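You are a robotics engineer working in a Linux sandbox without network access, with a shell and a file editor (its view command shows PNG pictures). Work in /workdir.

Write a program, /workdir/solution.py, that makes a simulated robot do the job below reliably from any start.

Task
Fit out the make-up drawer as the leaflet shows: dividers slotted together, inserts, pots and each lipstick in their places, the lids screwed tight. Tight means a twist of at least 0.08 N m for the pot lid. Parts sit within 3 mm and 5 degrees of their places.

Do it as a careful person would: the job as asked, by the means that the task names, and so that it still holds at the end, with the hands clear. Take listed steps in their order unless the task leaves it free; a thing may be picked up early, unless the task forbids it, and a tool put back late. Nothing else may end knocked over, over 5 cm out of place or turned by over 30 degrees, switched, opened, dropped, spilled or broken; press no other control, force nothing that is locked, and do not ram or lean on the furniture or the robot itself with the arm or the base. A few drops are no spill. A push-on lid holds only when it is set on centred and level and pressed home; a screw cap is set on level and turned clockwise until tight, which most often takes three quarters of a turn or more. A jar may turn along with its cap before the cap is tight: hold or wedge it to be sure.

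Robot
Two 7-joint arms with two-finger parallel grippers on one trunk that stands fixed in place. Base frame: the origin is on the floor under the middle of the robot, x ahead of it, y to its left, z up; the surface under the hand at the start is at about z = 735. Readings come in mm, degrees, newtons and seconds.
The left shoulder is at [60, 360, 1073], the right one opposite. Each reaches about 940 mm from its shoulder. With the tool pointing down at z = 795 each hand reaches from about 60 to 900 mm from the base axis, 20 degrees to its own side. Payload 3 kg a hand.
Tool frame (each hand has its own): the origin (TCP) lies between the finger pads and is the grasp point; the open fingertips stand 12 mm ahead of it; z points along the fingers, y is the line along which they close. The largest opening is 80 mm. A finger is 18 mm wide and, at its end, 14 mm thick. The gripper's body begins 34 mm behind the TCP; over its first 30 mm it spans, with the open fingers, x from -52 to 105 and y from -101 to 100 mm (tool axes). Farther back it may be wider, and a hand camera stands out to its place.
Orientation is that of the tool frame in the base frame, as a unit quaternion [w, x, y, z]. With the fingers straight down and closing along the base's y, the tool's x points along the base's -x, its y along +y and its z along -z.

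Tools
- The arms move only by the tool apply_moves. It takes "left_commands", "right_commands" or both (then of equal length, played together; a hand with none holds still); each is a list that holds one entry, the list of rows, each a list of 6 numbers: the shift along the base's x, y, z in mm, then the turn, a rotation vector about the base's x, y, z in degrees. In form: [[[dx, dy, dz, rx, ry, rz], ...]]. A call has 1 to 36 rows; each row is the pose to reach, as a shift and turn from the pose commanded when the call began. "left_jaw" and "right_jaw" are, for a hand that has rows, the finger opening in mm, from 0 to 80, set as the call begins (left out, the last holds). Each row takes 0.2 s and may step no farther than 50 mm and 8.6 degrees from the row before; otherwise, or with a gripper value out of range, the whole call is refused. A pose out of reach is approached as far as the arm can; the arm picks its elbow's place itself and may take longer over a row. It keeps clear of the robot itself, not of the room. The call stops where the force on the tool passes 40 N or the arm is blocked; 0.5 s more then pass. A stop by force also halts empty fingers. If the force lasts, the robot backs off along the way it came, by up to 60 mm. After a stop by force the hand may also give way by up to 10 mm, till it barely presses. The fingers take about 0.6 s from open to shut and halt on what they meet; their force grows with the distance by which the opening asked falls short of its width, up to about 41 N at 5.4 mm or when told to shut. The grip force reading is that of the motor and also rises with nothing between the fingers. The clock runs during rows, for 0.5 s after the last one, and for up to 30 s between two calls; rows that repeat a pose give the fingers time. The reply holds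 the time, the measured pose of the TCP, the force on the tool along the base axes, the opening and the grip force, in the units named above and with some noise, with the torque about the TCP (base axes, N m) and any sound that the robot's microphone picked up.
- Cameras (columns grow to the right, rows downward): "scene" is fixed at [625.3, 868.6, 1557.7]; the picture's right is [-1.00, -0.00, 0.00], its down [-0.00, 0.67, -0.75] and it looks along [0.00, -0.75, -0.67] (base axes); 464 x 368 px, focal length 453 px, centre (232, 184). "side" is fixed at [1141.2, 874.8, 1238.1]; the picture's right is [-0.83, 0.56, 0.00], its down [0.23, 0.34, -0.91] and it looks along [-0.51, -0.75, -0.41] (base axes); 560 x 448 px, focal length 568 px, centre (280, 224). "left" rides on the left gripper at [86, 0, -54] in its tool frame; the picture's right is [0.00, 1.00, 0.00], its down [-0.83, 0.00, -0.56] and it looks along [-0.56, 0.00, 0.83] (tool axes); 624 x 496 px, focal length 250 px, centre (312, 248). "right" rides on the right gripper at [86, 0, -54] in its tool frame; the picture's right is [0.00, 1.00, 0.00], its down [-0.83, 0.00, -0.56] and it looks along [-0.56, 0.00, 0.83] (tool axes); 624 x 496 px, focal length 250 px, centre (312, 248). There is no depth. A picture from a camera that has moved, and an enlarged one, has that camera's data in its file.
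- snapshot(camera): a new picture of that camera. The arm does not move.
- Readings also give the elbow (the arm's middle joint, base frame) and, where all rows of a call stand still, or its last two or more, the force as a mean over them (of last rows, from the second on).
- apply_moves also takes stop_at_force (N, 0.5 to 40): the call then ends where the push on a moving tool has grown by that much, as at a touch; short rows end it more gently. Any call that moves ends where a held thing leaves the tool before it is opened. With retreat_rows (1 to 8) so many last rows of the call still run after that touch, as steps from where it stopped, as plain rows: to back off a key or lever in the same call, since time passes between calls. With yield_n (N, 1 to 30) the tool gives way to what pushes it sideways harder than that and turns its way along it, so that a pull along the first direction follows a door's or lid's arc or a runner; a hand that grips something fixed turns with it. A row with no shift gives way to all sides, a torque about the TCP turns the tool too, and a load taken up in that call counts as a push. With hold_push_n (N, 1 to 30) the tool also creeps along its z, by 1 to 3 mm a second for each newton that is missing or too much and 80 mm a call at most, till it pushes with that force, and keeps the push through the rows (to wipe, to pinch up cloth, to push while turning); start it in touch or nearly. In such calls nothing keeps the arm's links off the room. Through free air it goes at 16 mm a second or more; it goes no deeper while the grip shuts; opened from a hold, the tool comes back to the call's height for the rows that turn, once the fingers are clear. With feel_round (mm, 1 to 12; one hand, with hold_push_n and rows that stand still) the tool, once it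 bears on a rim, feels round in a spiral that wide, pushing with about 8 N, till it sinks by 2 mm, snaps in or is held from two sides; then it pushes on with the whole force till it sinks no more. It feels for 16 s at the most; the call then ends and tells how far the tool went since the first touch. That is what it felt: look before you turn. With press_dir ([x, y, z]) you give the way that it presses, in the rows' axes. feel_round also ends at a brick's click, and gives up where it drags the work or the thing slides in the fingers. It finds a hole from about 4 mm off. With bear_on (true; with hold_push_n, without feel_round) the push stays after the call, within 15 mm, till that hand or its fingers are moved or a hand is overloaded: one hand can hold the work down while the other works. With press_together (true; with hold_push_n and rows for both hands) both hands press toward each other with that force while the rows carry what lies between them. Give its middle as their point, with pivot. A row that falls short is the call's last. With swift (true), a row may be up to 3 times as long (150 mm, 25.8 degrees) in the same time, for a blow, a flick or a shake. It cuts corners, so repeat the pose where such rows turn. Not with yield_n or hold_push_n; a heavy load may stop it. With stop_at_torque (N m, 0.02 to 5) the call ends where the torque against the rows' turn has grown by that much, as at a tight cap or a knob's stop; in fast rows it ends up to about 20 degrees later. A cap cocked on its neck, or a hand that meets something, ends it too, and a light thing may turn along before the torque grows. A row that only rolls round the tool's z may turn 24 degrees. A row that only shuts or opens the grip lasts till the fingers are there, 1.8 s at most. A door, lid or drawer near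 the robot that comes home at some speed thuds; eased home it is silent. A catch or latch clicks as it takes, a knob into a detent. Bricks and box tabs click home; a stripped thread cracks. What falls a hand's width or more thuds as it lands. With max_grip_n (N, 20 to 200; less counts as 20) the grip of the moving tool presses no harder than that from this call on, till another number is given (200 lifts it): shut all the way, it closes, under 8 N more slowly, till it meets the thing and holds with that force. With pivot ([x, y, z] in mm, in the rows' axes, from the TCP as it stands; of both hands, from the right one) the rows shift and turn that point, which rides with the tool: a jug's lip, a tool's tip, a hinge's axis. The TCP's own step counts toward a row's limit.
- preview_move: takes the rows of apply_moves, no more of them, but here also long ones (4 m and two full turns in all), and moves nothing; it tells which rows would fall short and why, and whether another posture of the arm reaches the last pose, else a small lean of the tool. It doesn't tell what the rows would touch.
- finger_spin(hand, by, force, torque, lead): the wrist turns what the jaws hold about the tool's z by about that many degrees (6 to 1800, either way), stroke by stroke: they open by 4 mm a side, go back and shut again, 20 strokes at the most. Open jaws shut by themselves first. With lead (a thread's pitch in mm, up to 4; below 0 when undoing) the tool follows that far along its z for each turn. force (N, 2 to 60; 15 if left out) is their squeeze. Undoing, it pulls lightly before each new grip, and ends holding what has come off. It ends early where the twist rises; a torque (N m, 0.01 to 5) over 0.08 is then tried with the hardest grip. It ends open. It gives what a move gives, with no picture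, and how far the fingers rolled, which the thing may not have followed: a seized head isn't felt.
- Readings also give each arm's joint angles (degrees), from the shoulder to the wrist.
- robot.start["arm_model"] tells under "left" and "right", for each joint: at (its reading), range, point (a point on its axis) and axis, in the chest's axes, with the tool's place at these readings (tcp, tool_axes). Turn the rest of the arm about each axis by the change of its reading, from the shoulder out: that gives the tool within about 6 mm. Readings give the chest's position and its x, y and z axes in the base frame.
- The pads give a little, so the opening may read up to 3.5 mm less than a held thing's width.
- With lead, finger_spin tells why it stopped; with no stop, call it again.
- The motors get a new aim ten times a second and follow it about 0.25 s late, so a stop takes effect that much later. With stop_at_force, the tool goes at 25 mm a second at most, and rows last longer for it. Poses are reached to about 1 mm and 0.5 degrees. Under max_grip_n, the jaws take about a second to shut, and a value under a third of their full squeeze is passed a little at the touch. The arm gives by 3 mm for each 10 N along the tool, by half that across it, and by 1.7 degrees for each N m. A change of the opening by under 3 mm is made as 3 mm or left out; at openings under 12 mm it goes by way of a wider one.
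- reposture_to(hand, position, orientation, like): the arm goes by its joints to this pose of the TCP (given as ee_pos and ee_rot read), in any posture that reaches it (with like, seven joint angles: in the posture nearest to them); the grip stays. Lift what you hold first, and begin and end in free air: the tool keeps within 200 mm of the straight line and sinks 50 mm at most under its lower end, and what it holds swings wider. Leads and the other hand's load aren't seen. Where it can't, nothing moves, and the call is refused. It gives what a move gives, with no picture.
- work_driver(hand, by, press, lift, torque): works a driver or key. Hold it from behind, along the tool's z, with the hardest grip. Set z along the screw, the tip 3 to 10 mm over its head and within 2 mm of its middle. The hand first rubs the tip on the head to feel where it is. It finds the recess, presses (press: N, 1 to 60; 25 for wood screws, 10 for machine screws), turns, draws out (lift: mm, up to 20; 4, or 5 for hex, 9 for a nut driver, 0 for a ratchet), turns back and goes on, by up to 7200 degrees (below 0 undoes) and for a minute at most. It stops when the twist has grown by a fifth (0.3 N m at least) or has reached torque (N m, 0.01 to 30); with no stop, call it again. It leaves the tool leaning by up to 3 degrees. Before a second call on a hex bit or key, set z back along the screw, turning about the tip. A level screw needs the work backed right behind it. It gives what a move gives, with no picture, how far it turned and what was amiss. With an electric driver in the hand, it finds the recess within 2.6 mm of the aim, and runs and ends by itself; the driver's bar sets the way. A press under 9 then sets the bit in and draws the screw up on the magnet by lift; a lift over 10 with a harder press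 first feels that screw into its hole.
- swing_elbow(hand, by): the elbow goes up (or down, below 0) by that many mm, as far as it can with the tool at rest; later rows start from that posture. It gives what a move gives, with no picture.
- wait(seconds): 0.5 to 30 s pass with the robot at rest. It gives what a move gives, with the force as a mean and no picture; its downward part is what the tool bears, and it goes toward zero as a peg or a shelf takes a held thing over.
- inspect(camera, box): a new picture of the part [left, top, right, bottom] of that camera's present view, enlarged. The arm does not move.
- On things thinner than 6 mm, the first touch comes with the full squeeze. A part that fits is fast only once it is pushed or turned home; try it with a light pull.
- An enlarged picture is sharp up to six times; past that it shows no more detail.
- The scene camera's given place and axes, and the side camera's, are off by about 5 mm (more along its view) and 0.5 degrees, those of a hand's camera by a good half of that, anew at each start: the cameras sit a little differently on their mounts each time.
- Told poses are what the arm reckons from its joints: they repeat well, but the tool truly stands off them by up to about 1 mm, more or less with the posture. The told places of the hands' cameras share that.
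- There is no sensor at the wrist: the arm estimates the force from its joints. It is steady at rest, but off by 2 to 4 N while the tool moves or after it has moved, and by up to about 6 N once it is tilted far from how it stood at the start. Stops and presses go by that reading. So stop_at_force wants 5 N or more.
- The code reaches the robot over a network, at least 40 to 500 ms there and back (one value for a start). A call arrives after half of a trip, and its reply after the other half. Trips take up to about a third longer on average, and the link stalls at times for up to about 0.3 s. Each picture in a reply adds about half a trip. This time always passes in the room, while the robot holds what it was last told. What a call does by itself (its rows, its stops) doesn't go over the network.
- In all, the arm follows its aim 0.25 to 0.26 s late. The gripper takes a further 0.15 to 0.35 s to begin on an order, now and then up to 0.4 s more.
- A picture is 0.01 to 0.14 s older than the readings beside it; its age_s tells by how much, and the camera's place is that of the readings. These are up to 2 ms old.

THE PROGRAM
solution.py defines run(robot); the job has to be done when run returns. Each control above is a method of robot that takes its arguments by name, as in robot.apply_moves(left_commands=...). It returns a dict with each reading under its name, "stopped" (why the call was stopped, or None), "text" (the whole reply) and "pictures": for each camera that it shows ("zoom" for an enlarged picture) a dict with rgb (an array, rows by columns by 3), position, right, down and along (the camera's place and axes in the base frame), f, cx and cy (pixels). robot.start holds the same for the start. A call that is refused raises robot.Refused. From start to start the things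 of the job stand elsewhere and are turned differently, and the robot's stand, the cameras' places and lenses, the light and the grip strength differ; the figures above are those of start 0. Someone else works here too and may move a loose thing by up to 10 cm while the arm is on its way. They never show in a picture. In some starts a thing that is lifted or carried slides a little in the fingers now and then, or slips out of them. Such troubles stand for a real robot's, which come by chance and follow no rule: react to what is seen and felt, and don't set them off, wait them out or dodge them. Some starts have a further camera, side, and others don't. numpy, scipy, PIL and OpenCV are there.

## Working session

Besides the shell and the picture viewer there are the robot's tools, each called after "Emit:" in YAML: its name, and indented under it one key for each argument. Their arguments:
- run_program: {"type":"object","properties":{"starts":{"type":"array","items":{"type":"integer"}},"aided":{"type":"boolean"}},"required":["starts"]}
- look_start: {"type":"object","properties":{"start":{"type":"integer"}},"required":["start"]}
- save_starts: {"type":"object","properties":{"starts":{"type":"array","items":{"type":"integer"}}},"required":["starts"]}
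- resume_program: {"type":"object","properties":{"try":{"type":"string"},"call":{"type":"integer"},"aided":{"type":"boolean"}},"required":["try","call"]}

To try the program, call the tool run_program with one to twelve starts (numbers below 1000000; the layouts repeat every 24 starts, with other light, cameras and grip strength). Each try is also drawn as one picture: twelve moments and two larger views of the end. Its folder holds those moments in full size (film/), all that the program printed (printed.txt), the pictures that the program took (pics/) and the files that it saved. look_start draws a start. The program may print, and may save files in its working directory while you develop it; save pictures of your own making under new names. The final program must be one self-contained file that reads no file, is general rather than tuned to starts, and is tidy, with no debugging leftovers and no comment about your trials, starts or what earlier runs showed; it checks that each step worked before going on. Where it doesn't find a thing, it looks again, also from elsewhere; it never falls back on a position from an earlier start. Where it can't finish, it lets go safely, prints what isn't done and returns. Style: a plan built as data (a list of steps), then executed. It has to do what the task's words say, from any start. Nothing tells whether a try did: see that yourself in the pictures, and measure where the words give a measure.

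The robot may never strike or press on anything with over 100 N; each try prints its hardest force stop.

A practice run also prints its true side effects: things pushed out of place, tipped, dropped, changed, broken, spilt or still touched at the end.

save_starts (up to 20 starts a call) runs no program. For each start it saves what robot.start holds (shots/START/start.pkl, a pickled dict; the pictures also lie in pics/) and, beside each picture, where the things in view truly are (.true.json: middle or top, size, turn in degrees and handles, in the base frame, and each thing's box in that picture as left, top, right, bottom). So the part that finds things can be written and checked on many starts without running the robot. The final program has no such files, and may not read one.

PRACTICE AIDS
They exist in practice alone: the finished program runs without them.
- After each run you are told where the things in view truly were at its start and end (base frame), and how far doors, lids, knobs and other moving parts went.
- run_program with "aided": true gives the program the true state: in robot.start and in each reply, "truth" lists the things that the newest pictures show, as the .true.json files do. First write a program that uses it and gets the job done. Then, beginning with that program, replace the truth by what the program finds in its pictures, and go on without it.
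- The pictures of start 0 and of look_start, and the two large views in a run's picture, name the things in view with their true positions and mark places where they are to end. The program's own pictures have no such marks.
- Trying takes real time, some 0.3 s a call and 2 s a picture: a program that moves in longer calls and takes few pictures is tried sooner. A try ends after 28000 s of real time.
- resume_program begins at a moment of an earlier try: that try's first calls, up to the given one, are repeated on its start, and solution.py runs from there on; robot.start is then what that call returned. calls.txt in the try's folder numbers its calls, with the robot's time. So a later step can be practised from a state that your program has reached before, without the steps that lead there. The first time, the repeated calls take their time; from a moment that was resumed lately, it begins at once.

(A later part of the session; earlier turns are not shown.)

```bash
cd /workdir && cat src/c_vision* src/d_detect* src/d_locate*
```

```text
# ---------------------------------------------------------------- pictures and edge fitting

class View:
    """A picture with its camera. blockers: (shape, pose) pairs that stood in the way when it was taken."""

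    def __init__(self, picture, mount=None, white=255.0):
        self.rgb, self.white = picture['rgb'], white
        u, _, vt = np.linalg.svd(np.array([picture['right'], picture['down'], picture['along']], float).T)
        self.told = np.eye(4)
        self.told[:3, :3], self.told[:3, 3] = u @ vt, picture['position']
        self.pose = self.told if mount is None else self.told @ mount
        self.focal = picture['f']
        self.centre = np.array([picture['cx'], picture['cy']]) - 0.5
        self.blockers = []

    @cached_property
    def tone(self):
        """The picture with its dark parts lifted, so that edges in shade count too."""
        return 16 * np.sqrt(self.rgb.astype(np.float32) + 8)

    @cached_property
    def grain(self):
        """The edge strength that noise alone gives."""
        smooth = self.tone[:-8:2] + self.tone[1:-7:2] + self.tone[3:-5:2] + self.tone[5:-3:2] + self.tone[6:-2:2]
        return np.median(norm(smooth[::4, 2:] - smooth[::4, :-2], axis=2)) / 10

    @lru_cache(48)
    def likeness(self, colour):
        """How much each pixel looks like a colour, from 0 to 1."""
        (hue, width), saturations, values = COLOURS[colour]
        h, s, v = cv2.split(cv2.cvtColor((self.rgb / self.white).astype(np.float32), cv2.COLOR_RGB2HSV))
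        like = np.maximum(np.clip(2.5 - 2 * abs(wrap(h - hue)) / width, 0, 1), np.clip(2 - s / 0.035, 0, 1))
        for channel, (low, high) in ((s, saturations), (v, values)):
            like *= np.clip(np.minimum(channel - low, high - channel) / 0.1 + 0.5, 0, 1)
        return like

    @property
    def eye(self):
        return self.pose[:3, 3]

    def local(self, points):
        return (points - self.eye) @ self.pose[:3, :3]

    def project(self, points, nearest=1e-3):
        q = self.local(points)
        return self.centre + self.focal * q[..., :2] / np.maximum(q[..., 2:], nearest)

    def meets(self, uv, z):
        """Where the rays through some pixels meet a level plane."""
        rays = np.c_[(uv - self.centre) / self.focal, np.ones(len(uv))] @ self.pose[:3, :3].T
        return self.eye + rays * (z - self.eye[2]) / np.minimum(rays[:, 2:], -1e-3)

    def shows(self, points, others=(), border=4):
        """Which points lie in the picture with nothing known in front of them."""
        uv = self.project(points)
        seen = ((uv > border) & (uv < np.array(self.rgb.shape[1::-1]) - 1 - border)).all(-1) & (self.local(points)[:, 2] > 14)
        for shape, pose in self.blockers + list(others):
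            box = self.project(apply(pose, shape.corners))
            near = seen & ((uv > box.min(0) - 8) & (uv < box.max(0) + 8)).all(-1)
            if near.any():
                seen[near] = ~shape.hides(pose, points[near], self.eye, 0.8)
        return seen


def pixels(image, uv):
    uv = uv.astype(np.float32)
    return cv2.remap(image, uv[..., 0], uv[..., 1], cv2.INTER_LINEAR, borderMode=cv2.BORDER_REPLICATE)


class Probe:
    """The edge strength of one view along lines that cross a shape's visible edges."""

    def __init__(self, view, shape, pose, reach, others):
        points, tangents = shape.seen_from(pose, view.eye), shape.tangents @ pose[:3, :3].T
        self.view = view
        self.used = view.shows(points, others) & ~shape.hides(pose, points, view.eye, -0.3)
        points, tangents = points[self.used], tangents[self.used]
        self.count = len(points)
        if not self.count:
            return
        self.uv = view.project(points)
        along = view.project(points + 0.2 * tangents) - self.uv
        along /= norm(along, axis=1, keepdims=True) + 1e-9
        self.normal = along[:, ::-1] * [-1, 1]
        self.scale = view.focal / view.local(points)[:, 2]
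        self.step = np.maximum(1.0, self.scale * reach / 40)
        self.half = int(np.ceil(max(2, (reach * self.scale / self.step).max())))
        across = np.arange(-self.half - 2, self.half + 3)[None, :, None] * (self.normal * self.step[:, None])[:, None]
        line = np.mean([pixels(view.tone, (self.uv + k * along)[:, None] + across) for k in (-3, -1.5, 0, 1.5, 3)], 0)
        self.strength = norm(line[:, 2:] - line[:, :-2], axis=2) / 2

    def slopes(self, points, pivot):
        """Pixels across each edge per mm and degree that the body moves in the pivot frame."""
        q = self.view.local(points)
        pull = np.c_[self.normal, -(self.normal * q[:, :2]).sum(1) / q[:, 2]] * (self.view.focal / q[:, 2:])
        pull = pull @ self.view.pose[:3, :3].T @ pivot[:3, :3]
        return np.c_[pull, np.radians(np.cross(apply(inv(pivot), points), pull))]

    def peaks(self, reach):
        """The best edge on each line: its offset in pixels and whether it stands out."""
        g = self.strength
        offsets = np.arange(-self.half, self.half + 1) * self.step[:, None]
        limit = np.maximum(reach * self.scale, 2)[:, None]
        merit = g[:, 1:-1] * (g[:, 1:-1] >= g[:, 2:]) * (g[:, 1:-1] > g[:, :-2])
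        merit = merit * np.exp(-(offsets / limit) ** 2) * (abs(offsets) <= limit)
        rows, k = np.arange(len(g)), merit.argmax(1)
        a, b, c = g[rows, k], g[rows, k + 1], g[rows, k + 2]
        shift = np.clip(0.5 * (a - c) / np.minimum(a - 2 * b + c, -1e-6), -1, 1)
        return offsets[rows, k] + shift * self.step, (merit[rows, k] > 0) & (b > max(1.5, 2.4 * self.view.grain))


Fit = namedtuple('Fit', 'pose score count')


def vote(shape, pose, views, spans, pivot, others):
    """The pose within the spans, six half-ranges in the pivot frame, whose edges gather most contrast."""
    radius = norm(apply(inv(pivot) @ pose, shape.points), axis=1).mean()
    travel = np.asarray(spans, float) * np.r_[1, 1, 1, [np.radians(radius)] * 3]
    grain = max(0.5, travel.max() / 10)
    axes = [np.linspace(-s, s, 2 * int(np.ceil(t / grain)) + 1) for s, t in zip(spans, travel)]
    moves = np.stack(np.meshgrid(*axes, indexing='ij'), -1).reshape(-1, 6).astype(np.float32)
    total = np.zeros(len(moves))
    for view in views:
        probe = Probe(view, shape, pose, norm(travel) + 1, others)
        if probe.count:
            keep = np.arange(0, probe.count, probe.count // 400 + 1)
            slopes = (probe.slopes(apply(pose, shape.points[probe.used]), pivot) / probe.step[:, None])[keep]
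            g = probe.strength[keep]
            g = ndimage.gaussian_filter1d(g / (g + 8), 0.4 * grain * np.median(probe.scale / probe.step), axis=1)
            index = np.clip(np.rint(moves @ slopes.T.astype(np.float32)).astype(np.int32) + probe.half + 1, 0, g.shape[1] - 1)
            total += g[np.arange(len(keep)), index].sum(1) * probe.count / len(keep)
    total *= 1 - 0.004 * ((moves / np.maximum(spans, 1e-6)) ** 2).sum(1)
    return pivot @ twist(moves[total.argmax()]) @ inv(pivot) @ pose if total.any() else pose


def fit(shape, pose, views, sigma, spans=None, pivot=None, others=(), mount_sigma=None, reaches=(2.0, 1.2, 0.8, 0.8)):
    """Fit a shape's edges to pictures.

    sigma tells how free the pose is along and about the axes of the pivot frame (the pose itself unless given).
    With mount_sigma the views' common camera mount is fitted too. The score is the share of visible edge points
    that have an edge under them."""
    offset = np.eye(4) if pivot is None else inv(pose) @ pivot
    if spans is not None:
        pose = vote(shape, pose, views, spans, pose @ offset, others)
    prior = 1 / np.maximum(np.r_[sigma, np.zeros(6) if mount_sigma is None else mount_sigma], 1e-4) ** 2
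    moved, score, count = np.zeros(12), 0.0, 0
    for reach in reaches:
        slopes, misses, floors, count = [], [], [], 0
        for view in views:
            probe = Probe(view, shape, pose, reach, others)
            if probe.count:
                points = apply(pose, shape.points[probe.used])
                miss, found = probe.peaks(reach)
                both = np.c_[probe.slopes(points, pose @ offset), -probe.slopes(points, view.pose)]
                slopes.append((both / probe.scale[:, None])[found])
                misses.append((miss / probe.scale)[found])
                floors.append(0.5 / probe.scale[found])
                count += probe.count
        if sum(map(len, misses)) < 8:
            return Fit(pose, 0.0, count)
        slopes, misses, floors = np.vstack(slopes), np.concatenate(misses), np.concatenate(floors)
        step = np.zeros(12)
        for _ in range(5):
            noise = np.hypot(0.25, floors)
            weight = 1 / (1 + ((misses - slopes @ step) / np.hypot(0.25 * reach, floors)) ** 2) / noise ** 2 / 4
            step = np.linalg.solve((slopes.T * weight) @ slopes + np.diag(prior), slopes.T @ (weight * misses) - prior * moved)
        moved += step
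        pose = pose @ offset @ twist(step[:6]) @ inv(offset)
        if mount_sigma is not None:
            for view in views:
                view.pose = view.pose @ twist(step[6:])
        score = (abs(misses - slopes @ step) < np.hypot(0.45, floors)).sum() / count
    return Fit(pose, score, count)


def contrast(shape, pose, views, others):
    """How strong the edges are that lie right under a shape's own, from 0 to 1. Faint reflections count for little."""
    strengths = [[0.0]]
    for probe in (Probe(view, shape, pose, 1.0, others) for view in views):
        if probe.count:
            offsets = np.arange(-probe.half - 1, probe.half + 2) * (probe.step / np.hypot(0.5 * probe.scale, 1))[:, None]
            strengths.append((probe.strength * np.exp(-offsets ** 2)).max(1))
    strengths = np.concatenate(strengths)
    return np.mean(strengths / (strengths + 16))


def calibrate(views, drawer):
    """Fit the drawer together with the mount of the camera that took the views. Gives the fit and the mount."""
    singles = [(v, fit(DRAWER.shape, drawer, [v], [5, 5, 5, 0, 0, 1], [20, 20, 0, 0, 0, 2], reaches=(4, 3, 2)))
               for v in views]
    points = DRAWER.shape.points[::40]
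    sightings = [(v, v.local(apply(f.pose, points))) for v, f in singles if f.score > 0.5 and f.count > 200]

    def misses(p):
        errors = [p[:6] / MOUNT_SIGMA / 3, p[6:] / 100]
        for view, seen in sightings:
            q = apply(inv(view.told @ twist(p[:6])) @ drawer @ frame(p[6], p[7], 0, p[8]), points)
            errors.append(np.cross(q, seen / norm(seen, axis=1, keepdims=True)).ravel() / len(points) ** 0.5)
        return np.concatenate(errors)

    p = least_squares(misses, np.zeros(9), loss='soft_l1', f_scale=0.3).x
    for view in views:
        view.pose = view.told @ twist(p[:6])
    found = fit(DRAWER.shape, drawer @ frame(p[6], p[7], 0, p[8]), views, [3, 3, 0, 0, 0, 1],
                mount_sigma=MOUNT_SIGMA / 2, reaches=(2.5, 1.5, 1.0, 0.8, 0.8))
    return found, inv(views[0].told) @ views[0].pose
# ---------------------------------------------------------------- finding things

def ground(centre, half, step, z):
    """A level square grid of points around a centre."""
    ticks = np.arange(-int(half / step), int(half / step) + 1) * step
    x, y = np.meshgrid(centre[0] + ticks, centre[1] + ticks)
    return np.dstack([x, y, np.full(x.shape, z)])


def summits(score, count, spacing):
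    """Indices of the highest peaks of a map that lie at least so many cells apart."""
    score, found = score.copy(), []
    rows, columns = np.indices(score.shape)
    for _ in range(count):
        i = np.unravel_index(score.argmax(), score.shape)
        found.append(i)
        score[np.hypot(rows - i[0], columns - i[1]) < spacing] = -np.inf
    return found


def spot_drawer(view):
    """The best fit of the drawer in one picture, tried wherever a pale rim encloses a dark patch of the right size."""
    pale = cv2.morphologyEx(cv2.GaussianBlur(view.rgb.min(2), (0, 0), 0.7), cv2.MORPH_CLOSE, np.ones((3, 3)))
    guesses = []
    for level in range(40, 220, 12):
        dark = cv2.morphologyEx((pale < level).astype(np.uint8), cv2.MORPH_OPEN, np.ones((5, 5)))
        for contour in cv2.findContours(dark, cv2.RETR_LIST, cv2.CHAIN_APPROX_NONE)[0]:
            if len(contour) > 80:
                patch = view.meets(contour[:, 0], TABLE + RIM)[:, :2].astype(np.float32)
                (x, y), (a, b), angle = cv2.minAreaRect(patch)
                guess = frame(x, y, TABLE, angle + 90 * (b > a))
                if 170 < max(a, b) < 280 and 110 < min(a, b) < 215 and cv2.contourArea(patch) > 0.75 * a * b:
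                    guesses.append((a * b, guess))
    fits, tried = [Fit(np.eye(4), 0.0, 0)], []
    for _, guess in sorted(guesses, key=lambda g: -g[0]):
        if all(apart(guess, other) > 15 for other in tried):
            tried.append(guess)
            fits += [fit(DRAWER.shape, guess @ frame(yaw=turn), [view], [10, 10, 5, 0, 0, 5], spans=[36, 36, 0, 0, 0, 6],
                         reaches=(5, 3, 2, 2)) for turn in (0, 180)]
    return max(fits, key=lambda f: f.score * (f.count > 300))


def white_of(views, drawer):
    """The colour that the drawer's white rim has in a camera's pictures."""
    rim = apply(drawer, [(x, y, RIM) for x in (-132, 132) for y in range(-90, 91, 10)])
    samples = [pixels(v.rgb, v.project(rim)[None])[0][v.shows(rim)] for v in views]
    return np.median(np.vstack(samples + [[210, 210, 210]]), 0)


def colour_map(views, colour, grid, others):
    """How much each point of a level grid has a colour, as a mean over the views that show it."""
    total, weights, coarse = 0, 0.2, grid[2::5, 2::5]
    corners = np.array([(0, 0), (-1, 0), (-1, -1), (0, -1)]) % len(grid)
    for view in views:
        seen = view.shows(coarse.reshape(-1, 3), others).reshape(coarse.shape[:2])
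        if seen.any():
            weight = seen * np.minimum(1, 400 / norm(coarse - view.eye, axis=2)) ** 2
            weight = cv2.resize(weight.astype(np.float32), grid.shape[:2])
            warp = cv2.getPerspectiveTransform(view.project(grid[tuple(corners.T)], -np.inf).astype(np.float32),
                                               corners[:, ::-1].astype(np.float32))
            total += weight * cv2.warpPerspective(view.likeness(colour), warp, grid.shape[:2])
            weights += weight
    return total / weights + np.zeros(grid.shape[:2], np.float32)


def scan(kind, views, centre, half, step, yaws, count, taken, others):
    """The poses around a centre where a kind's marks match best, with their scores, keeping off the taken outlines."""
    margin = step * int(max(abs(m[2]).max() for m in kind.marks) * 1.42 / step + 1)
    grid = ground(centre, half + margin, step, TABLE)
    layers = {(colour, z): colour_map(views, colour, grid + [0, 0, z], others) for colour, z in {m[:2] for m in kind.marks}}
    scores, pad = np.zeros((len(yaws), len(grid), len(grid)), np.float32), int(margin / step)
    for score, yaw in zip(scores, yaws):
        for colour, z, points, weight in kind.marks:
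            kernel = np.zeros((2 * pad + 1, 2 * pad + 1), np.float32)
            columns, rows = np.rint(points @ frame(yaw=yaw)[:2, :2].T / step).astype(int).T + pad
            np.add.at(kernel, (rows, columns), weight / len(points))
            score += cv2.filter2D(layers[colour, z], -1, kernel)
    best = scores.max(0)
    for outline in taken:
        cv2.fillConvexPoly(best, np.rint((outline - grid[0, 0, :2]) / step).astype(np.int32), -1)
    best[norm(grid[..., :2] - centre[:2], axis=2) > half] = -1
    return [(frame(*grid[i][:2], TABLE, yaws[scores[:, i[0], i[1]].argmax()]), best[i])
            for i in summits(best, count, 0.7 * margin / step)]


def runs_crosswise(pose, views):
    """Whether the rolls on top of the pad run along the y of this pose."""
    top = apply(pose, ground((0, 0), 20, 2.0, 35))
    patches = [pixels(view.tone, view.project(top)).mean(2) for view in views]
    return sum(p.mean(0).std() - p.mean(1).std() for p in patches) > 0


def settle(kind, pose, views, others=()):
    """The best edge fit of an upright thing whose place is roughly known and whose turn is not."""
    corners = apply(pose, kind.shape.corners)
    views = sorted((v for v in views if v.shows(corners, others).mean() > 0.2), key=lambda v: norm(v.eye - corners.mean(0)))[:5]
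    fits = [fit(kind.shape, pose @ frame(yaw=yaw), views, [3, 3, 0, 0, 0, 5], [6, 6, 0, 0, 0, 10], others=others)
            for yaw in range(0, kind.period or 1, 18)]
    found = max(fits, key=lambda f: f.score)
    if kind is PAD and runs_crosswise(found.pose, views):
        return fit(kind.shape, found.pose @ frame(yaw=90), views, [3, 3, 0, 0, 0, 5], others=others)
    return found


# ---------------------------------------------------------------- finding a thing however it lies

class Trace:
    """What a view tells of a body that is not among the known ones: the odds that each pixel shows each of its coats."""

    def __init__(self, view, coats, bodies):
        size = np.array(view.rgb.shape[1::-1]) // 4
        table = view.meets(lattice(range(size[1]), range(size[0]))[:, ::-1] * 4 + 1.5, TABLE)
        solids = [solid.moved(pose) for shape, pose in view.blockers + bodies for solid in shape.solids]
        fronts = np.array([np.zeros(len(table))] + [solid.front(table, view.eye) for solid in solids])
        labels = fronts.argmax(0).reshape(size[::-1])
        self.view, self.size, self.points = view, size, table + fronts.max(0)[:, None] * (view.eye - table)
        self.depth, self.odds = view.local(self.points)[:, 2], []
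        window = min(int(15 * view.focal / np.median(self.depth)), 49) * 2 + 1
        for colour, share, _, _ in coats:
            like = cv2.resize(view.likeness(colour), tuple(size), interpolation=cv2.INTER_AREA)
            on_table = cv2.medianBlur((255 * like * (labels == 0)).astype(np.uint8), window) / 255
            on_bodies = np.array(ndimage.mean(like, labels, np.unique(labels)))[np.searchsorted(np.unique(labels), labels)]
            usual = np.where(labels, on_bodies, on_table).clip(0.07, share)
            self.odds.append((like * np.log(share / usual) + (1 - like) * np.log((1 - share) / (1 - usual))).ravel())

    def rate(self, points, weights, coated):
        """The weighted odds for each of many sets of points. coated tells which of the points have each coat."""
        q = (points - self.view.eye.astype(np.float32)) @ self.view.pose[:3, :3].astype(np.float32)
        u, v = ((q[..., k] * self.view.focal / np.maximum(q[..., 2], 1) + self.view.centre[k] + 0.5) / 4 for k in (0, 1))
        inside = (u > 0) & (u < self.size[0]) & (v > 0) & (v < self.size[1])
        index = inside * (v.astype(int) * self.size[0] + u.astype(int))
        weights = weights * (inside & (q[..., 2] < self.depth[index] + 3))
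        return sum((odds[index] * weights) @ which for odds, which in zip(self.odds, coated))


class Relief:
    """The heights of the table and the known bodies around a centre."""

    def __init__(self, centre, half, bodies):
        self.origin, self.heights = centre[:2] - half, np.full((int(2 * half),) * 2, TABLE, np.float32)
        solids = [apply(pose, solid.corners) for shape, pose in bodies for solid in shape.solids]
        for corners in sorted(solids, key=lambda corners: corners[:, 2].max()):
            cv2.fillConvexPoly(self.heights, np.rint(hull(corners) - self.origin).astype(np.int32), corners[:, 2].max())

    def gap(self, points):
        """How far each set of points can sink before it lies on something."""
        columns, rows = (np.clip(points[..., k] - self.origin[k], 0, len(self.heights) - 1).astype(int) for k in (0, 1))
        return (points[..., 2] - self.heights[rows, columns]).min(-1)


def lean_of(pose):
    """The rotation vector that lays the side of a thing that is most nearly on top level."""
    up = max(np.vstack([pose[:3, :3].T, -pose[:3, :3].T]), key=lambda axis: axis[2])
    return Rotation.align_vectors([[0, 0, 1]], [up])[0].as_rotvec(degrees=True)


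def merit_of(found):
    return (found.score - 0.35) * found.count ** 0.5


def refit(shape, pose, views, others, span=4):
    """Fit a thing anew near a pose, letting it slide and turn over the ground only."""
    turn = np.degrees(2 * span / shape.size.max())
    return fit(shape.plain, pose, views, [3, 3, 0, 0, 0, 5], [span, span, 0, 0, 0, turn], frame(*apply(pose, shape.middle)), others)


def polish(kind, pose, views, others):
    """Fit a thing freely near a pose, trying it rolled a little, and a divider also with its notches on the other edge."""
    shape, middle = kind.shape.plain, frame(*kind.shape.middle)
    if kind in DIVIDERS:
        spans, turns = [8, 3, 3, 0, 0, 0], [(roll, 0, 0) for roll in (0, 180, -24, -12, 12, 24)]
    else:
        spans, turns = [3, 3, 3, 0, 0, 0], [(0, 0, 0), *10 * np.eye(3), *-10 * np.eye(3)]
    best = Fit(pose, 0, 0)
    for _ in range(4):
        starts = [best.pose @ middle @ twist([0, 0, 0, *turn]) for turn in turns]
        found = max((fit(shape, start @ inv(middle), views, [3, 3, 3, 6, 6, 6], spans, start, others) for start in starts), key=merit_of)
        if best.count and merit_of(found) < merit_of(best) + 0.3:
            break
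        best = found
    return best


class Hunt:
    """The search around a centre for a thing that may lie any way up, on the table or on other things."""

    def __init__(self, kind, views, bodies, centre, half):
        self.kind, self.shape, self.views, self.bodies = kind, kind.shape, views, bodies
        skin, self.areas = kind.shape.skin
        self.skin, self.coated = skin - kind.shape.middle, [(coat.low <= skin[:, 2]) & (skin[:, 2] < coat.high) for coat in kind.coats]
        self.traces = [Trace(view, kind.coats, bodies) for view in views]
        self.relief = Relief(centre, half + kind.shape.size.max(), bodies)
        seeds = np.vstack([trace.points[trace.odds[0] > 0.5] for trace in self.traces])
        self.seeds = seeds[norm(seeds[:, :2] - centre[:2], axis=1) < half + kind.shape.size.max() / 2]

    def spread(self, turns, middles):
        return (self.skin @ turns.transpose(0, 2, 1) + middles[:, None]).astype(np.float32)

    def rate(self, turns, middles):
        """How well the thing covers patches of its colours, and rests on something, in each of many poses."""
        points, total = self.spread(turns, middles), 0
        for trace in self.traces:
            sight = np.einsum('nij,ni->nj', turns, middles - trace.view.eye)
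            total += trace.rate(points, abs(sight) @ self.areas.T, self.coated) / norm(sight, axis=1)
        return total / self.areas.sum(0).max() / len(self.traces) - 0.01 * np.minimum(abs(self.relief.gap(points)), 10)

    def rating(self, pose):
        return self.rate(pose[None, :3, :3], apply(pose, [self.shape.middle]))[0]

    def guesses(self, count=3000):
        """For each side that the thing may lie on, the pose that rates best, the best of them first."""
        random, found = np.random.default_rng(len(self.seeds)), []
        levers = np.sqrt((self.skin ** 2).sum(1).mean() - (self.skin ** 2).mean(0))
        for face in FACES if len(self.seeds) else []:
            lean = Rotation.from_rotvec(random.normal(0, 0.35, (count, 3)) * [1, 1, 0] * (random.random((count, 1)) < 0.5))
            turns = (lean * Rotation.from_rotvec(random.random((count, 1)) * [0, 0, 2 * np.pi])).as_matrix() @ face[:3, :3]
            middles = random.choice(self.seeds, count) - np.einsum('nij,nj->ni', turns, random.choice(self.skin, count))
            middles[:, 2] -= self.relief.gap(self.spread(turns, middles))
            for step in np.geomspace(5, 0.5, 18):
                best = np.argsort(-self.rate(turns, middles))[:40].repeat(12)
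                moves = random.normal(0, step, (len(best), 6)) * (random.random((len(best), 6)) < 0.6)
                moves[::12] = 0
                middles = middles[best] + np.einsum('nij,nj->ni', turns[best], moves[:, :3])
                turns = turns[best] @ Rotation.from_rotvec(0.7 * moves[:, 3:] / levers).as_matrix()
            found.append(np.eye(4))
            found[-1][:3, :3], found[-1][:3, 3] = turns[0], middles[0] - turns[0] @ self.shape.middle
        return sorted(found, key=self.rating, reverse=True)

    def level_out(self, pose):
        """A pose turned about the body's middle till it lies level, and set on what is under it."""
        pivot = frame(*apply(pose, self.shape.middle))
        turned = twist([0, 0, 0, *lean_of(pose)]) @ inv(pivot) @ pose
        core = apply(pivot @ np.diag([0.8, 0.8, 1, 1]) @ turned, self.shape.skin[0])
        return raised(pivot @ turned, -self.relief.gap(core))

    def locate(self, hunches):
        """The best edge fit near the guesses or as in one of the hunches."""
        shape, middle, guesses = self.shape, frame(*self.shape.middle), self.guesses()
        least = max([0.05] + [0.6 * self.rating(pose) for pose in guesses])
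        yaws = range(0, self.kind.period or 1, 90 if np.ptp(shape.size[:2]) < 3 else 180)
        starts = [pose @ middle @ flip @ frame(yaw=yaw) @ inv(middle) for pose in guesses for flip in FACES[:2] for yaw in yaws]
        starts = [pose for pose in starts if self.rating(pose) > least]
        free = [fit(shape.plain, start, self.views, [3, 3, 3, 6, 6, 6], None, start @ middle, self.bodies, reaches=(4, 3, 2, 1.2, 0.8))
                for start in starts]
        free += [polish(self.kind, found.pose, self.views, self.bodies) for found in sorted(free, key=merit_of)[-3:]]
        level = [self.level_out(pose) for pose in starts + [f.pose for f in free] if norm(lean_of(pose)) < 20]
        fits = [(0.04, refit(shape, pose, self.views, self.bodies)) for pose in level + hunches]
        fits += [(-0.1 * (norm(lean_of(f.pose)) < 6), f) for f in free] + [(0, Fit(np.eye(4), 0, 0))]
        return max(fits, key=lambda pair: merit_of(pair[1]) + pair[0] * pair[1].count ** 0.5)[1]
```

```bash
cd /workdir && cat src/e_arm* src/f_scene*
```

```text
# ---------------------------------------------------------------- one arm

class Trouble(Exception):
    """Something went wrong that a fresh attempt may mend."""


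class FellShort(Trouble):
    """An arm did not get to a pose from the posture that it was in."""


class Arm:
    """An arm with its gripper and camera. pose, width and force are its newest readings."""

    def __init__(self, robot, side):
        self.robot, self.side = robot, side
        self.sign = 1 if side == 'left' else -1
        model = robot.start['arm_model'][side]
        self.shoulder = np.add(robot.start['chest position'], model['point'][1])
        self.roll_range, self.easy_joints = model['range'][6], model['at']
        self.parking = tool_pose(346, 525 * self.sign, 1100, 0)
        self.note(robot.start)
        self.lens = View(robot.snapshot(camera=side)['pictures'][side])
        self.camera = inv(self.pose) @ self.lens.told
        self.mount, self.white = np.eye(4), 210.0

    def note(self, reply):
        w, x, y, z = reply[self.side + '_ee_rot']
        self.pose = np.eye(4)
        self.pose[:3, :3], self.pose[:3, 3] = Rotation.from_quat([x, y, z, w]).as_matrix(), reply[self.side + '_ee_pos']
        self.width = reply[self.side + '_gripper_width']
        self.force = np.array(reply[self.side + '_wrist_force'])
        self.elbow = np.array(reply[self.side + '_elbow'])
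        return reply['stopped']

    @property
    def body(self):
        return [(hand_shape(round(self.width), True), self.pose)]

    def posture(self, tool):
        """The wrist's distance from the shoulder, the arm's azimuth and the last joint's angle for a tool pose."""
        axis = tool[:3, 2]
        flange = tool[:3, 3] - 207 * axis - self.shoulder
        outward = flange - (flange @ axis) * axis
        middle = np.mean(self.roll_range)
        roll = middle + wrap(self.sign * (heading_of(tool) - bearing(flange)) - middle)
        return norm(flange - 88 * outward / norm(outward)), bearing(flange), roll

    def strain(self, tool, margin=0):
        """Zero for an easy pose, rising toward the arm's limits, infinite beyond them."""
        stretch, _, roll = self.posture(tool)
        spare = min(roll - self.roll_range[0], self.roll_range[1] - roll) - margin
        if not 188 < stretch < 708 or spare < 12 or norm(tool[:2, 3]) < 230:
            return np.inf
        return max(0, stretch - 660) / 20 + max(0, 290 - stretch) / 20 + max(0, 45 - spare) / 10

    def strain_below(self, tool):
        """The worst strain on the way down to a pose."""
        return max(self.strain(tool), self.strain(at_height(tool, TABLE + 150)))

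    def line(self, a, b, step=45.0, turn=8.0):
        """Poses from a straight to b, eased at both ends, turning the way that the last joint can."""
        (_, azimuth_a, roll_a), (_, azimuth_b, roll_b) = self.posture(a), self.posture(b)
        swing = azimuth_b - azimuth_a + self.sign * (roll_b - roll_a)
        rest = untwist(inv(frame(yaw=swing) @ a) @ b) * [0, 0, 0, 1, 1, 1]
        shift = b[:3, 3] - a[:3, 3]
        count = int(max(norm(shift) / step, (abs(swing) + norm(rest)) / turn) + 0.5) + 1
        poses = []
        for t in np.r_[(np.arange(count) + 0.5) / count, 1]:
            poses.append(frame(yaw=t * swing) @ a @ twist(t * rest))
            poses[-1][:3, 3] = a[:3, 3] + t * shift
        return poses

    def commands(self, poses):
        rows, last = [], np.zeros(3)
        for pose in poses:
            turn = untwist(pose @ inv(self.pose))[3:]
            last = min(turn, turn * (1 - 360 / max(norm(turn), 1e-6)), key=lambda t: norm(t - last))
            rows.append(np.r_[pose[:3, 3] - self.pose[:3, 3], last].round(3).tolist())
        return {self.side + '_commands': [rows]}

    def reaches(self, waypoints):
        poses = [p for a, b in zip([self.pose] + waypoints, waypoints) for p in self.line(a, b, 2000, 120)]
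        return 'every row is in reach' in self.robot.preview_move(**self.commands(poses[:36]))['text']

    def play(self, poses, jaw=None, **options):
        """Run through the poses, a row each. Tells why it was stopped, if it was."""
        if jaw is not None:
            options[self.side + '_jaw'] = float(jaw)
        stopped = self.note(self.robot.apply_moves(**self.commands(poses), **options))
        if stopped and 'left the tool' in stopped:
            raise Trouble(f'something slipped out of the {self.side} hand')
        return stopped

    def go(self, target, step=45.0, jaw=None):
        """Move through free air."""
        for _ in range(3):
            poses = self.line(self.pose, target, step) + [target]
            for part in np.array_split(poses, len(poses) // 21 + 1):
                if self.play(part, jaw):
                    raise Trouble(f'the {self.side} arm was stopped on its way')
                if norm(self.pose[:3, 3] - part[-1][:3, 3]) > 3 or norm(untwist(self.pose @ inv(part[-1]))[3:]) > 2:
                    log('  short', self.side, untwist(self.pose @ inv(part[-1]))[3:], self.pose[:3, 3] - part[-1][:3, 3])
                    break
            else:
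                return
        raise FellShort(f'the {self.side} arm fell short')

    def raise_elbow(self):
        """Bring the elbow back up if turning the hand has swung it far out."""
        azimuth = self.posture(self.pose)[1]
        if abs(apply(inv(frame(*self.shoulder, azimuth)), self.elbow)[1]) > 150:
            before = self.elbow
            self.note(self.robot.swing_elbow(hand=self.side, by=300))
            log('elbow', self.side, before, self.elbow)

    def unwind(self):
        """Go as near to the parking spot as can be, and take up an easy posture there."""
        spot = self.parking
        for target in (at_height(self.pose, spot[2, 3]), spot):
            with suppress(FellShort):
                self.go(target)
        x, y, z, w = Rotation.from_matrix(spot[:3, :3]).as_quat()
        self.note(self.robot.reposture_to(hand=self.side, position=spot[:3, 3].tolist(), orientation=[w, x, y, z],
                                          like=self.easy_joints))

    def feel(self, target, force=7.0, step=4.0):
        """Move slowly until something is touched. Tells whether it was."""
        poses = self.line(self.pose, target, max(step, norm(target[:3, 3] - self.pose[:3, 3]) / 30), 2.0)
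        return bool(self.play(poses, stop_at_force=force))

    def jaws(self, opening):
        self.play([self.pose] * 5, opening)
        return self.width

    def look(self, points=None):
        """A picture from the hand, enlarged on the points if there are any."""
        size = np.array(self.lens.rgb.shape[1::-1])
        low, high = np.zeros(2), size
        if points is not None:
            uv = self.lens.project(apply(self.lens.told @ inv(self.pose @ self.camera @ self.mount), points))
            low, high = np.clip([uv.min(0), uv.max(0)], 0, size)
            half = size * np.clip(((high - low + 12) / size).max(), 1 / 6, 1) / 2
            middle = np.clip((low + high) / 2, half, size - half)
            low, high = middle - half, middle + half
        if (high - low)[0] < 0.9 * size[0]:
            box = np.rint(np.r_[low, high]).astype(int).tolist()
            picture = self.robot.inspect(camera=self.side, box=box)['pictures']['zoom']
        else:
            picture = self.robot.snapshot(camera=self.side)['pictures'][self.side]
        view = View(picture, self.mount, self.white)
        self.pose = view.told @ inv(self.camera)
        view.blockers.append((hand_shape(round(self.width)), self.pose))
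        return view

    def aimed(self, target, height, heading, pitch):
        """The tool pose at a height from which the camera looks at a point."""
        tool = tool_pose(0, 0, height, heading, pitch)
        camera = tool @ self.camera
        hit = camera[:3, 3] + camera[:3, 2] * (target[2] - camera[2, 3]) / camera[2, 2]
        return frame(*(target[:2] - hit[:2])) @ tool


# ---------------------------------------------------------------- what is where

class Thing:
    """A thing on the table. It rides along with its carrier, which is an arm, another thing or nothing."""

    def __init__(self, kind, pose, carrier=None):
        self.kind, self.shape, self.carrier = kind, kind.shape, carrier
        self.pose, self.failed_grips, self.views = pose, [], []

    @property
    def pose(self):
        return self.local if self.carrier is None else self.carrier.pose @ self.local

    @pose.setter
    def pose(self, pose):
        self.local = pose if self.carrier is None else inv(self.carrier.pose) @ pose

    def hand_to(self, carrier):
        pose, self.carrier = self.pose, carrier
        self.pose = pose

    @property
    def corners(self):
        return apply(self.pose, self.shape.corners)

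    @property
    def outline(self):
        return hull(self.corners)


class Scene:
    """The two arms and all that is known of the things around them."""

    def __init__(self, robot):
        self.robot = robot
        self.arms = [Arm(robot, 'left'), Arm(robot, 'right')]
        self.things, self.missing = [], []
        self.drawer = self.leaflet = self.rack = None

    def add(self, kind, pose, carrier=None):
        self.things.append(Thing(kind, pose, carrier))
        return self.things[-1]

    def bodies(self, *without):
        return [(t.shape, t.pose) for t in self.things if t not in without]

    def loose(self):
        """The parts that stand on the table."""
        return [t for t in self.things if t.carrier is None and t.kind.hold]

    def riders(self, holder):
        return [t for t in self.things if t.carrier is holder]

    def forget(self, thing):
        """Count a thing as missing, so that it is sought anew around where it was."""
        thing.hand_to(None)
        self.things.remove(thing)
        self.missing.append(thing)

    def lose(self, *things):
        for thing in things:
            self.forget(thing)
        raise Trouble('not where it was: ' + ', '.join(t.kind.name for t in things))

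    # ---- moving about

    def clearance(self, points, *without):
        """How near any of the points come to the table or to a thing."""
        least = points[:, 2].min() - TABLE
        for thing in self.things:
            if thing not in without and not isinstance(thing.carrier, Arm):
                corners = thing.corners
                near = points[((points > corners.min(0) - 25) & (points < corners.max(0) + 25)).all(1)]
                if len(near):
                    least = min(least, -thing.shape.depth(thing.pose, near).max())
        return least

    def other(self, arm):
        return self.arms[self.arms[0] is arm]

    def load(self, arm):
        return next((t for t in self.things if t.carrier is arm), None)

    def park(self, arm):
        if norm(arm.pose[:3, 3] - arm.parking[:3, 3]) > 20:
            self.route(arm, arm.parking)

    def travel(self, arm, target, jaw=None):
        """Take an arm to a pose, with the other one out of its way."""
        self.park(self.other(arm))
        self.route(arm, target, jaw)

    def route(self, arm, target, jaw=None):
        try:
            self.cross(arm, target, jaw)
        except FellShort:
            log('UNWIND', arm.side)
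            arm.unwind()
            self.cross(arm, target, jaw)

    def cross(self, arm, target, jaw):
        """Rise, cross over at the lowest height that clears everything, and come down."""
        held = self.load(arm)
        skin = hand_points(80 if held is None else round(arm.width))
        if held:
            skin = np.vstack([skin, apply(held.local, held.shape.corners)])
        lowest = min(apply(arm.pose, skin)[:, 2].min() - arm.pose[2, 3], apply(target, skin)[:, 2].min() - target[2, 3])
        for height in TABLE - lowest + np.array([84, 120, 170, 230, 290]):
            start, end = (at_height(p, max(p[2, 3], height)) for p in (arm.pose, target))
            swept = np.vstack([apply(p, skin) for p in arm.line(start, end, 25, 6)])
            if self.leaflet and self.clearance(swept) > 10:
                break
        if start[2, 3] > arm.pose[2, 3] + 3:
            arm.go(start)
        arm.go(end, jaw=jaw)
        arm.raise_elbow()
        if end[2, 3] > target[2, 3]:
            arm.go(target)

    def viewpoint(self, arm, target, height, turn=0.0):
        """A pose that the arm can take, at about that height and heading, to look at a point; None if there is none."""
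        azimuth = bearing(target - arm.shoulder)
        for share, pitch, lift in itertools.product((1, 0.6, 0), (-12, 0, 12, 24), (0, 60)):
            tool = arm.aimed(target, height + lift, azimuth + share * turn, pitch)
            if arm.strain(tool) < 2 and self.clearance(apply(tool, hand_points(80))) > 25 and arm.reaches([tool]):
                return tool
        return None

    def glance(self, arm, target, height, turn=0.0, points=None):
        """A list with the picture from such a viewpoint, empty if there is none."""
        self.park(self.other(arm))
        tool = self.viewpoint(arm, target, height, turn)
        if tool is None:
            return []
        self.travel(arm, tool, 80)
        return [arm.look(points)]

    def nearest_arm(self, point):
        return min(self.arms, key=lambda arm: norm(arm.shoulder - point))


class Surveyor(Scene):
    """Finds things with the cameras."""

    # ---- the first survey

    def find_drawer(self):
        pictures = self.robot.start['pictures'].values()
        found = max((spot_drawer(View(p)) for p in pictures), key=lambda f: f.score)
        for x, y in itertools.product((650, 400), (0, 400, -400)):
            if found.score < 0.6:
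                aim = np.array([x, y, TABLE])
                found = max([found] + [spot_drawer(v) for v in self.glance(self.nearest_arm(aim), aim, HIGH)],
                            key=lambda f: f.score)
        if found.score < 0.5:
            raise Trouble('the drawer is not to be seen')
        self.drawer = self.add(DRAWER, levelled(found.pose, TABLE))

    def overview(self, arm):
        """Pictures from above of this arm's share of the table around the drawer."""
        aims = apply(self.drawer.pose, np.c_[disc(1, 8) * [280, 230], np.zeros(8)])
        stops = [(aim, 0) for aim in aims if self.nearest_arm(aim) is arm]
        stops += [(self.drawer.pose[:3, 3], turn) for turn in (-60, 60)]
        return [view for aim, turn in stops for view in self.glance(arm, aim, HIGH, turn)]

    def calibrate(self, arm, views):
        """Learn from pictures of the empty drawer how the hand's camera truly sits and what white looks like in it."""
        fits = [calibrate(views, self.drawer.pose @ frame(yaw=turn)) for turn in (0, 180)]
        found, mount = max(fits, key=lambda f: f[0].score)
        if found.score < 0.45:
            raise Trouble(f'the {arm.side} camera does not make out the drawer')
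        self.drawer.pose, arm.mount, arm.white = found.pose, mount, white_of(views, found.pose)
        for view in views:
            view.pose, view.white = view.told @ mount, arm.white

    def survey(self):
        self.things, self.leaflet = [], None
        self.find_drawer()
        arms = sorted(self.arms, key=lambda arm: -norm(arm.shoulder - self.drawer.pose[:3, 3]))
        shots = {arm: self.overview(arm) for arm in arms}
        for arm in arms:
            if shots[arm]:
                self.calibrate(arm, shots[arm])
        self.leaflet = self.find_leaflet(sum(shots.values(), []))
        for arm in arms[::-1]:
            for turn, height in ((-120, 170), (-60, 130), (0, 110), (40, 150), (80, 130)):
                shots[arm] += self.glance(arm, self.drawer.pose[:3, 3], TABLE + height, turn * arm.sign)
            if shots[arm]:
                self.calibrate(arm, shots[arm])
        return sum(shots.values(), [])

    def candidates(self, kind, views, centre, half, count, *without):
        """Places near a centre that look like a kind of thing and are not taken by a known one."""
        step, yaws = {'leaflet': (8, range(0, 360, 5)), 'rack': (5, range(0, 360, 5)),
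                      'lipstick stand': (3, range(0, 90, 10))}.get(kind.name, (3, [0]))
        known = [t for t in self.things if t not in without and not isinstance(t.carrier, Arm)]
        big = [(t.shape, t.pose) for t in known if t in (self.drawer, self.leaflet)]
        return scan(kind, views, centre, half, step, yaws, count, [t.outline for t in known], big)

    def find_leaflet(self, views):
        pose, match = self.candidates(LEAFLET, views, self.drawer.pose[:3, 3], 450, 1)[0]
        if match < 0.3:
            raise Trouble('the leaflet is not to be seen')
        return self.add(LEAFLET, fit(LEAFLET.shape, pose, views, [10, 10, 0, 0, 0, 3], [12, 12, 0, 0, 0, 4],
                                     others=self.bodies(), reaches=(5, 4, 3)).pose)

    def find_rack(self, views):
        pose, match = self.candidates(RACK, views, self.drawer.pose[:3, 3], 520, 1)[0]
        if match < 0.45:
            raise Trouble('the rack of dividers is not to be seen')
        self.rack = self.add(RACK, pose)
        for y in RACK_SLOTS:
            self.add(LONG if y > 0 else SHORT, pose @ frame(0, y, RACK_FLOOR), self.rack)
        self.rack.pose = self.rack_home = self.fit_holder(self.rack, pose, views, [3, 3, 0, 0, 0, 2], [12, 12, 0, 0, 0, 4]).pose

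    def fit_holder(self, holder, pose, views, sigma, spans):
        """Fit the rack or the drawer together with the dividers that stand in it."""
        dividers = [t for t in self.riders(holder) if t.kind in DIVIDERS]
        shape = holder.shape
        for divider in dividers:
            shape = shape.plus(divider.shape, divider.local)
        return fit(shape, pose, views, sigma, spans, others=self.bodies(holder, *dividers))

    def find(self, kind, views, centre, half, count, *without):
        """The poses of up to so many upright things of a kind, the surest first."""
        rated = []
        for pose, match in self.candidates(kind, views, centre, half, count + 2, *without):
            if match > 0.25:
                found = settle(kind, pose, views, self.bodies(*without))
                rated.append((match * found.score, found.pose))
        return [pose for rating, pose in sorted(rated, key=lambda r: -r[0]) if rating > 0.17][:count]

    def take_stock(self):
        """Find the drawer, the leaflet, the rack and all the loose parts."""
        views = self.survey()
        self.find_rack(views)
        for kind, count in STOCK:
            for pose in self.find(kind, views, self.drawer.pose[:3, 3], 540, count):
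                self.add(kind, pose)
        self.table = hull(np.vstack([t.corners for t in self.loose() + [self.drawer, self.rack]]))

    # ---- finding things again

    def search_host(self, host, views, radius):
        """The best fit of the drawer or the rack, tried at many poses around where it was."""
        starts = [levelled(host.pose, TABLE) @ frame(x, y, 0, yaw) for x, y in lattice(*[np.arange(-radius, radius + 1, 30)] * 2)
                  for yaw in (-20, -10, 0, 10, 20) if np.hypot(x, y) < radius + 15]
        return max((self.fit_holder(host, start, views, [3, 3, 0, 0, 0, 2], [16, 16, 0, 0, 0, 5]) for start in starts),
                   key=lambda f: f.score * min(f.count, 400) ** 0.5)

    def sight_host(self, arm, host, views):
        """Measure anew where the drawer, the rack or a thing in the drawer stands."""
        level = levelled(host.pose, TABLE if host.carrier is None else TABLE + FLOOR)
        sigma = [3, 3, 1, 0.2, 0.2, 1] if host is self.drawer else [2, 2, 0.7, 0.2, 0.2, 2]
        found = self.fit_holder(host, level, views, sigma, [4, 4, 0, 0, 0, 0])
        log('host', host.kind.name, untwist(inv(level) @ found.pose), found.score, found.count)
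        if found.score > 0.55 and found.count > 25:
            host.pose = found.pose
            return
        holder = host.carrier or host
        found = self.search_host(holder, [arm.look()], 0)
        if found.score < 0.55:
            back = arm.pose
            arm.go(at_height(back, TABLE + 220))
            found = self.search_host(holder, [arm.look()], 120)
        log('host sought', untwist(inv(holder.pose) @ found.pose), found.score, found.count)
        if found.score < 0.55:
            raise Trouble(f'the {holder.kind.name} is not to be seen')
        holder.pose = found.pose

    def gone(self, things, views):
        """Those of the things that the views show not to be where they were."""
        fits = [refit(t.shape, t.pose, views, self.bodies(t)) for t in things]
        log('  watch', [(t.kind.name, round(float(f.score), 2), f.count) for t, f in zip(things, fits) if f.count > 30])
        return [t for t, found in zip(things, fits) if found.count > 30 and found.score < 0.35]

    def free_slots(self, *without):
        taken = [t.local[1, 3] for t in self.riders(self.rack) if t not in without]
        return [y for y in RACK_SLOTS if all(abs(y - other) > 10 for other in taken)]

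    def seek(self, kind, centre, *hunches):
        """Look for one more thing of a kind around a point, from more sides if need be. Tells whether it was found."""
        arm, centre, views = self.nearest_arm(centre), np.r_[centre[:2], TABLE], []
        area = centre + np.c_[disc(120 + kind.shape.size.max() / 2), np.zeros(16)]
        for stops in (((0, 290), (-50, 220), (50, 220)), ((-110, 250), (110, 250))):
            views += [view for turn, height in stops for view in self.glance(arm, centre, TABLE + height, turn, area)]
            if not views:
                continue
            for thing in self.gone(self.loose(), views):
                self.forget(thing)
            found = self.fit_holder(self.rack, self.rack.pose, views, [2, 2, 0, 0, 0, 2], [6, 6, 0, 0, 0, 3])
            if found.score > 0.55 and found.count > 300:
                self.rack.pose = found.pose
            slots = [self.rack.pose @ frame(x, y, RACK_FLOOR) for y in self.free_slots() for x in range(-24, 25, 8)]
            found = Hunt(kind, views, self.bodies(), centre, 130).locate(list(hunches) + slots * (kind in DIVIDERS))
            log('sought', kind.name, found.score, found.count, 'tilt', round(tilt_of(found.pose)), 'lean', round(norm(lean_of(found.pose))), apply(found.pose, kind.shape.middle) - centre, 'in drawer', apply(inv(self.drawer.pose) @ found.pose, kind.shape.middle), 'in rack', apply(inv(self.rack.pose) @ found.pose, kind.shape.middle))
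            if found.score > 0.55 and found.count > 60:
                self.admit(kind, found.pose).views = views
                return True
        return False

    def admit(self, kind, pose):
        """Note a thing that was found; a divider that stands in a slot rides with the rack."""
        thing = self.add(kind, pose if kind.period else pose @ frame(yaw=bearing(pose[2])))
        x, y, z = (inv(self.rack.pose) @ pose)[:3, 3]
        slot = min(RACK_SLOTS, key=lambda slot: abs(slot - y))
        if kind in DIVIDERS and tilt_of(pose) < 6 and abs(x) < 60 and abs(y - slot) < 2 and abs(z - RACK_FLOOR) < 3:
            thing.carrier, thing.local = self.rack, frame(x, slot, RACK_FLOOR)
        return thing

    def seek_missing(self):
        for _ in range(8):
            if self.missing:
                thing = self.missing.pop(0)
                stood = [thing.pose] * int(thing.corners[:, 2].min() < TABLE + RIM)
                self.seek(thing.kind, apply(thing.pose, thing.shape.middle), *stood)

    def seek_everywhere(self, kind):
        views = [view for arm in self.arms for view in self.overview(arm)]
        tried = []
        for pose in Hunt(kind, views, self.bodies(), self.drawer.pose[:3, 3], 540).guesses():
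            if gap(kind.shape.footprint(pose), self.table) < 150 and all(apart(pose, other) > 80 for other in tried):
                tried.append(pose)
                if self.seek(kind, apply(pose, kind.shape.middle)):
                    return True
        return False
```

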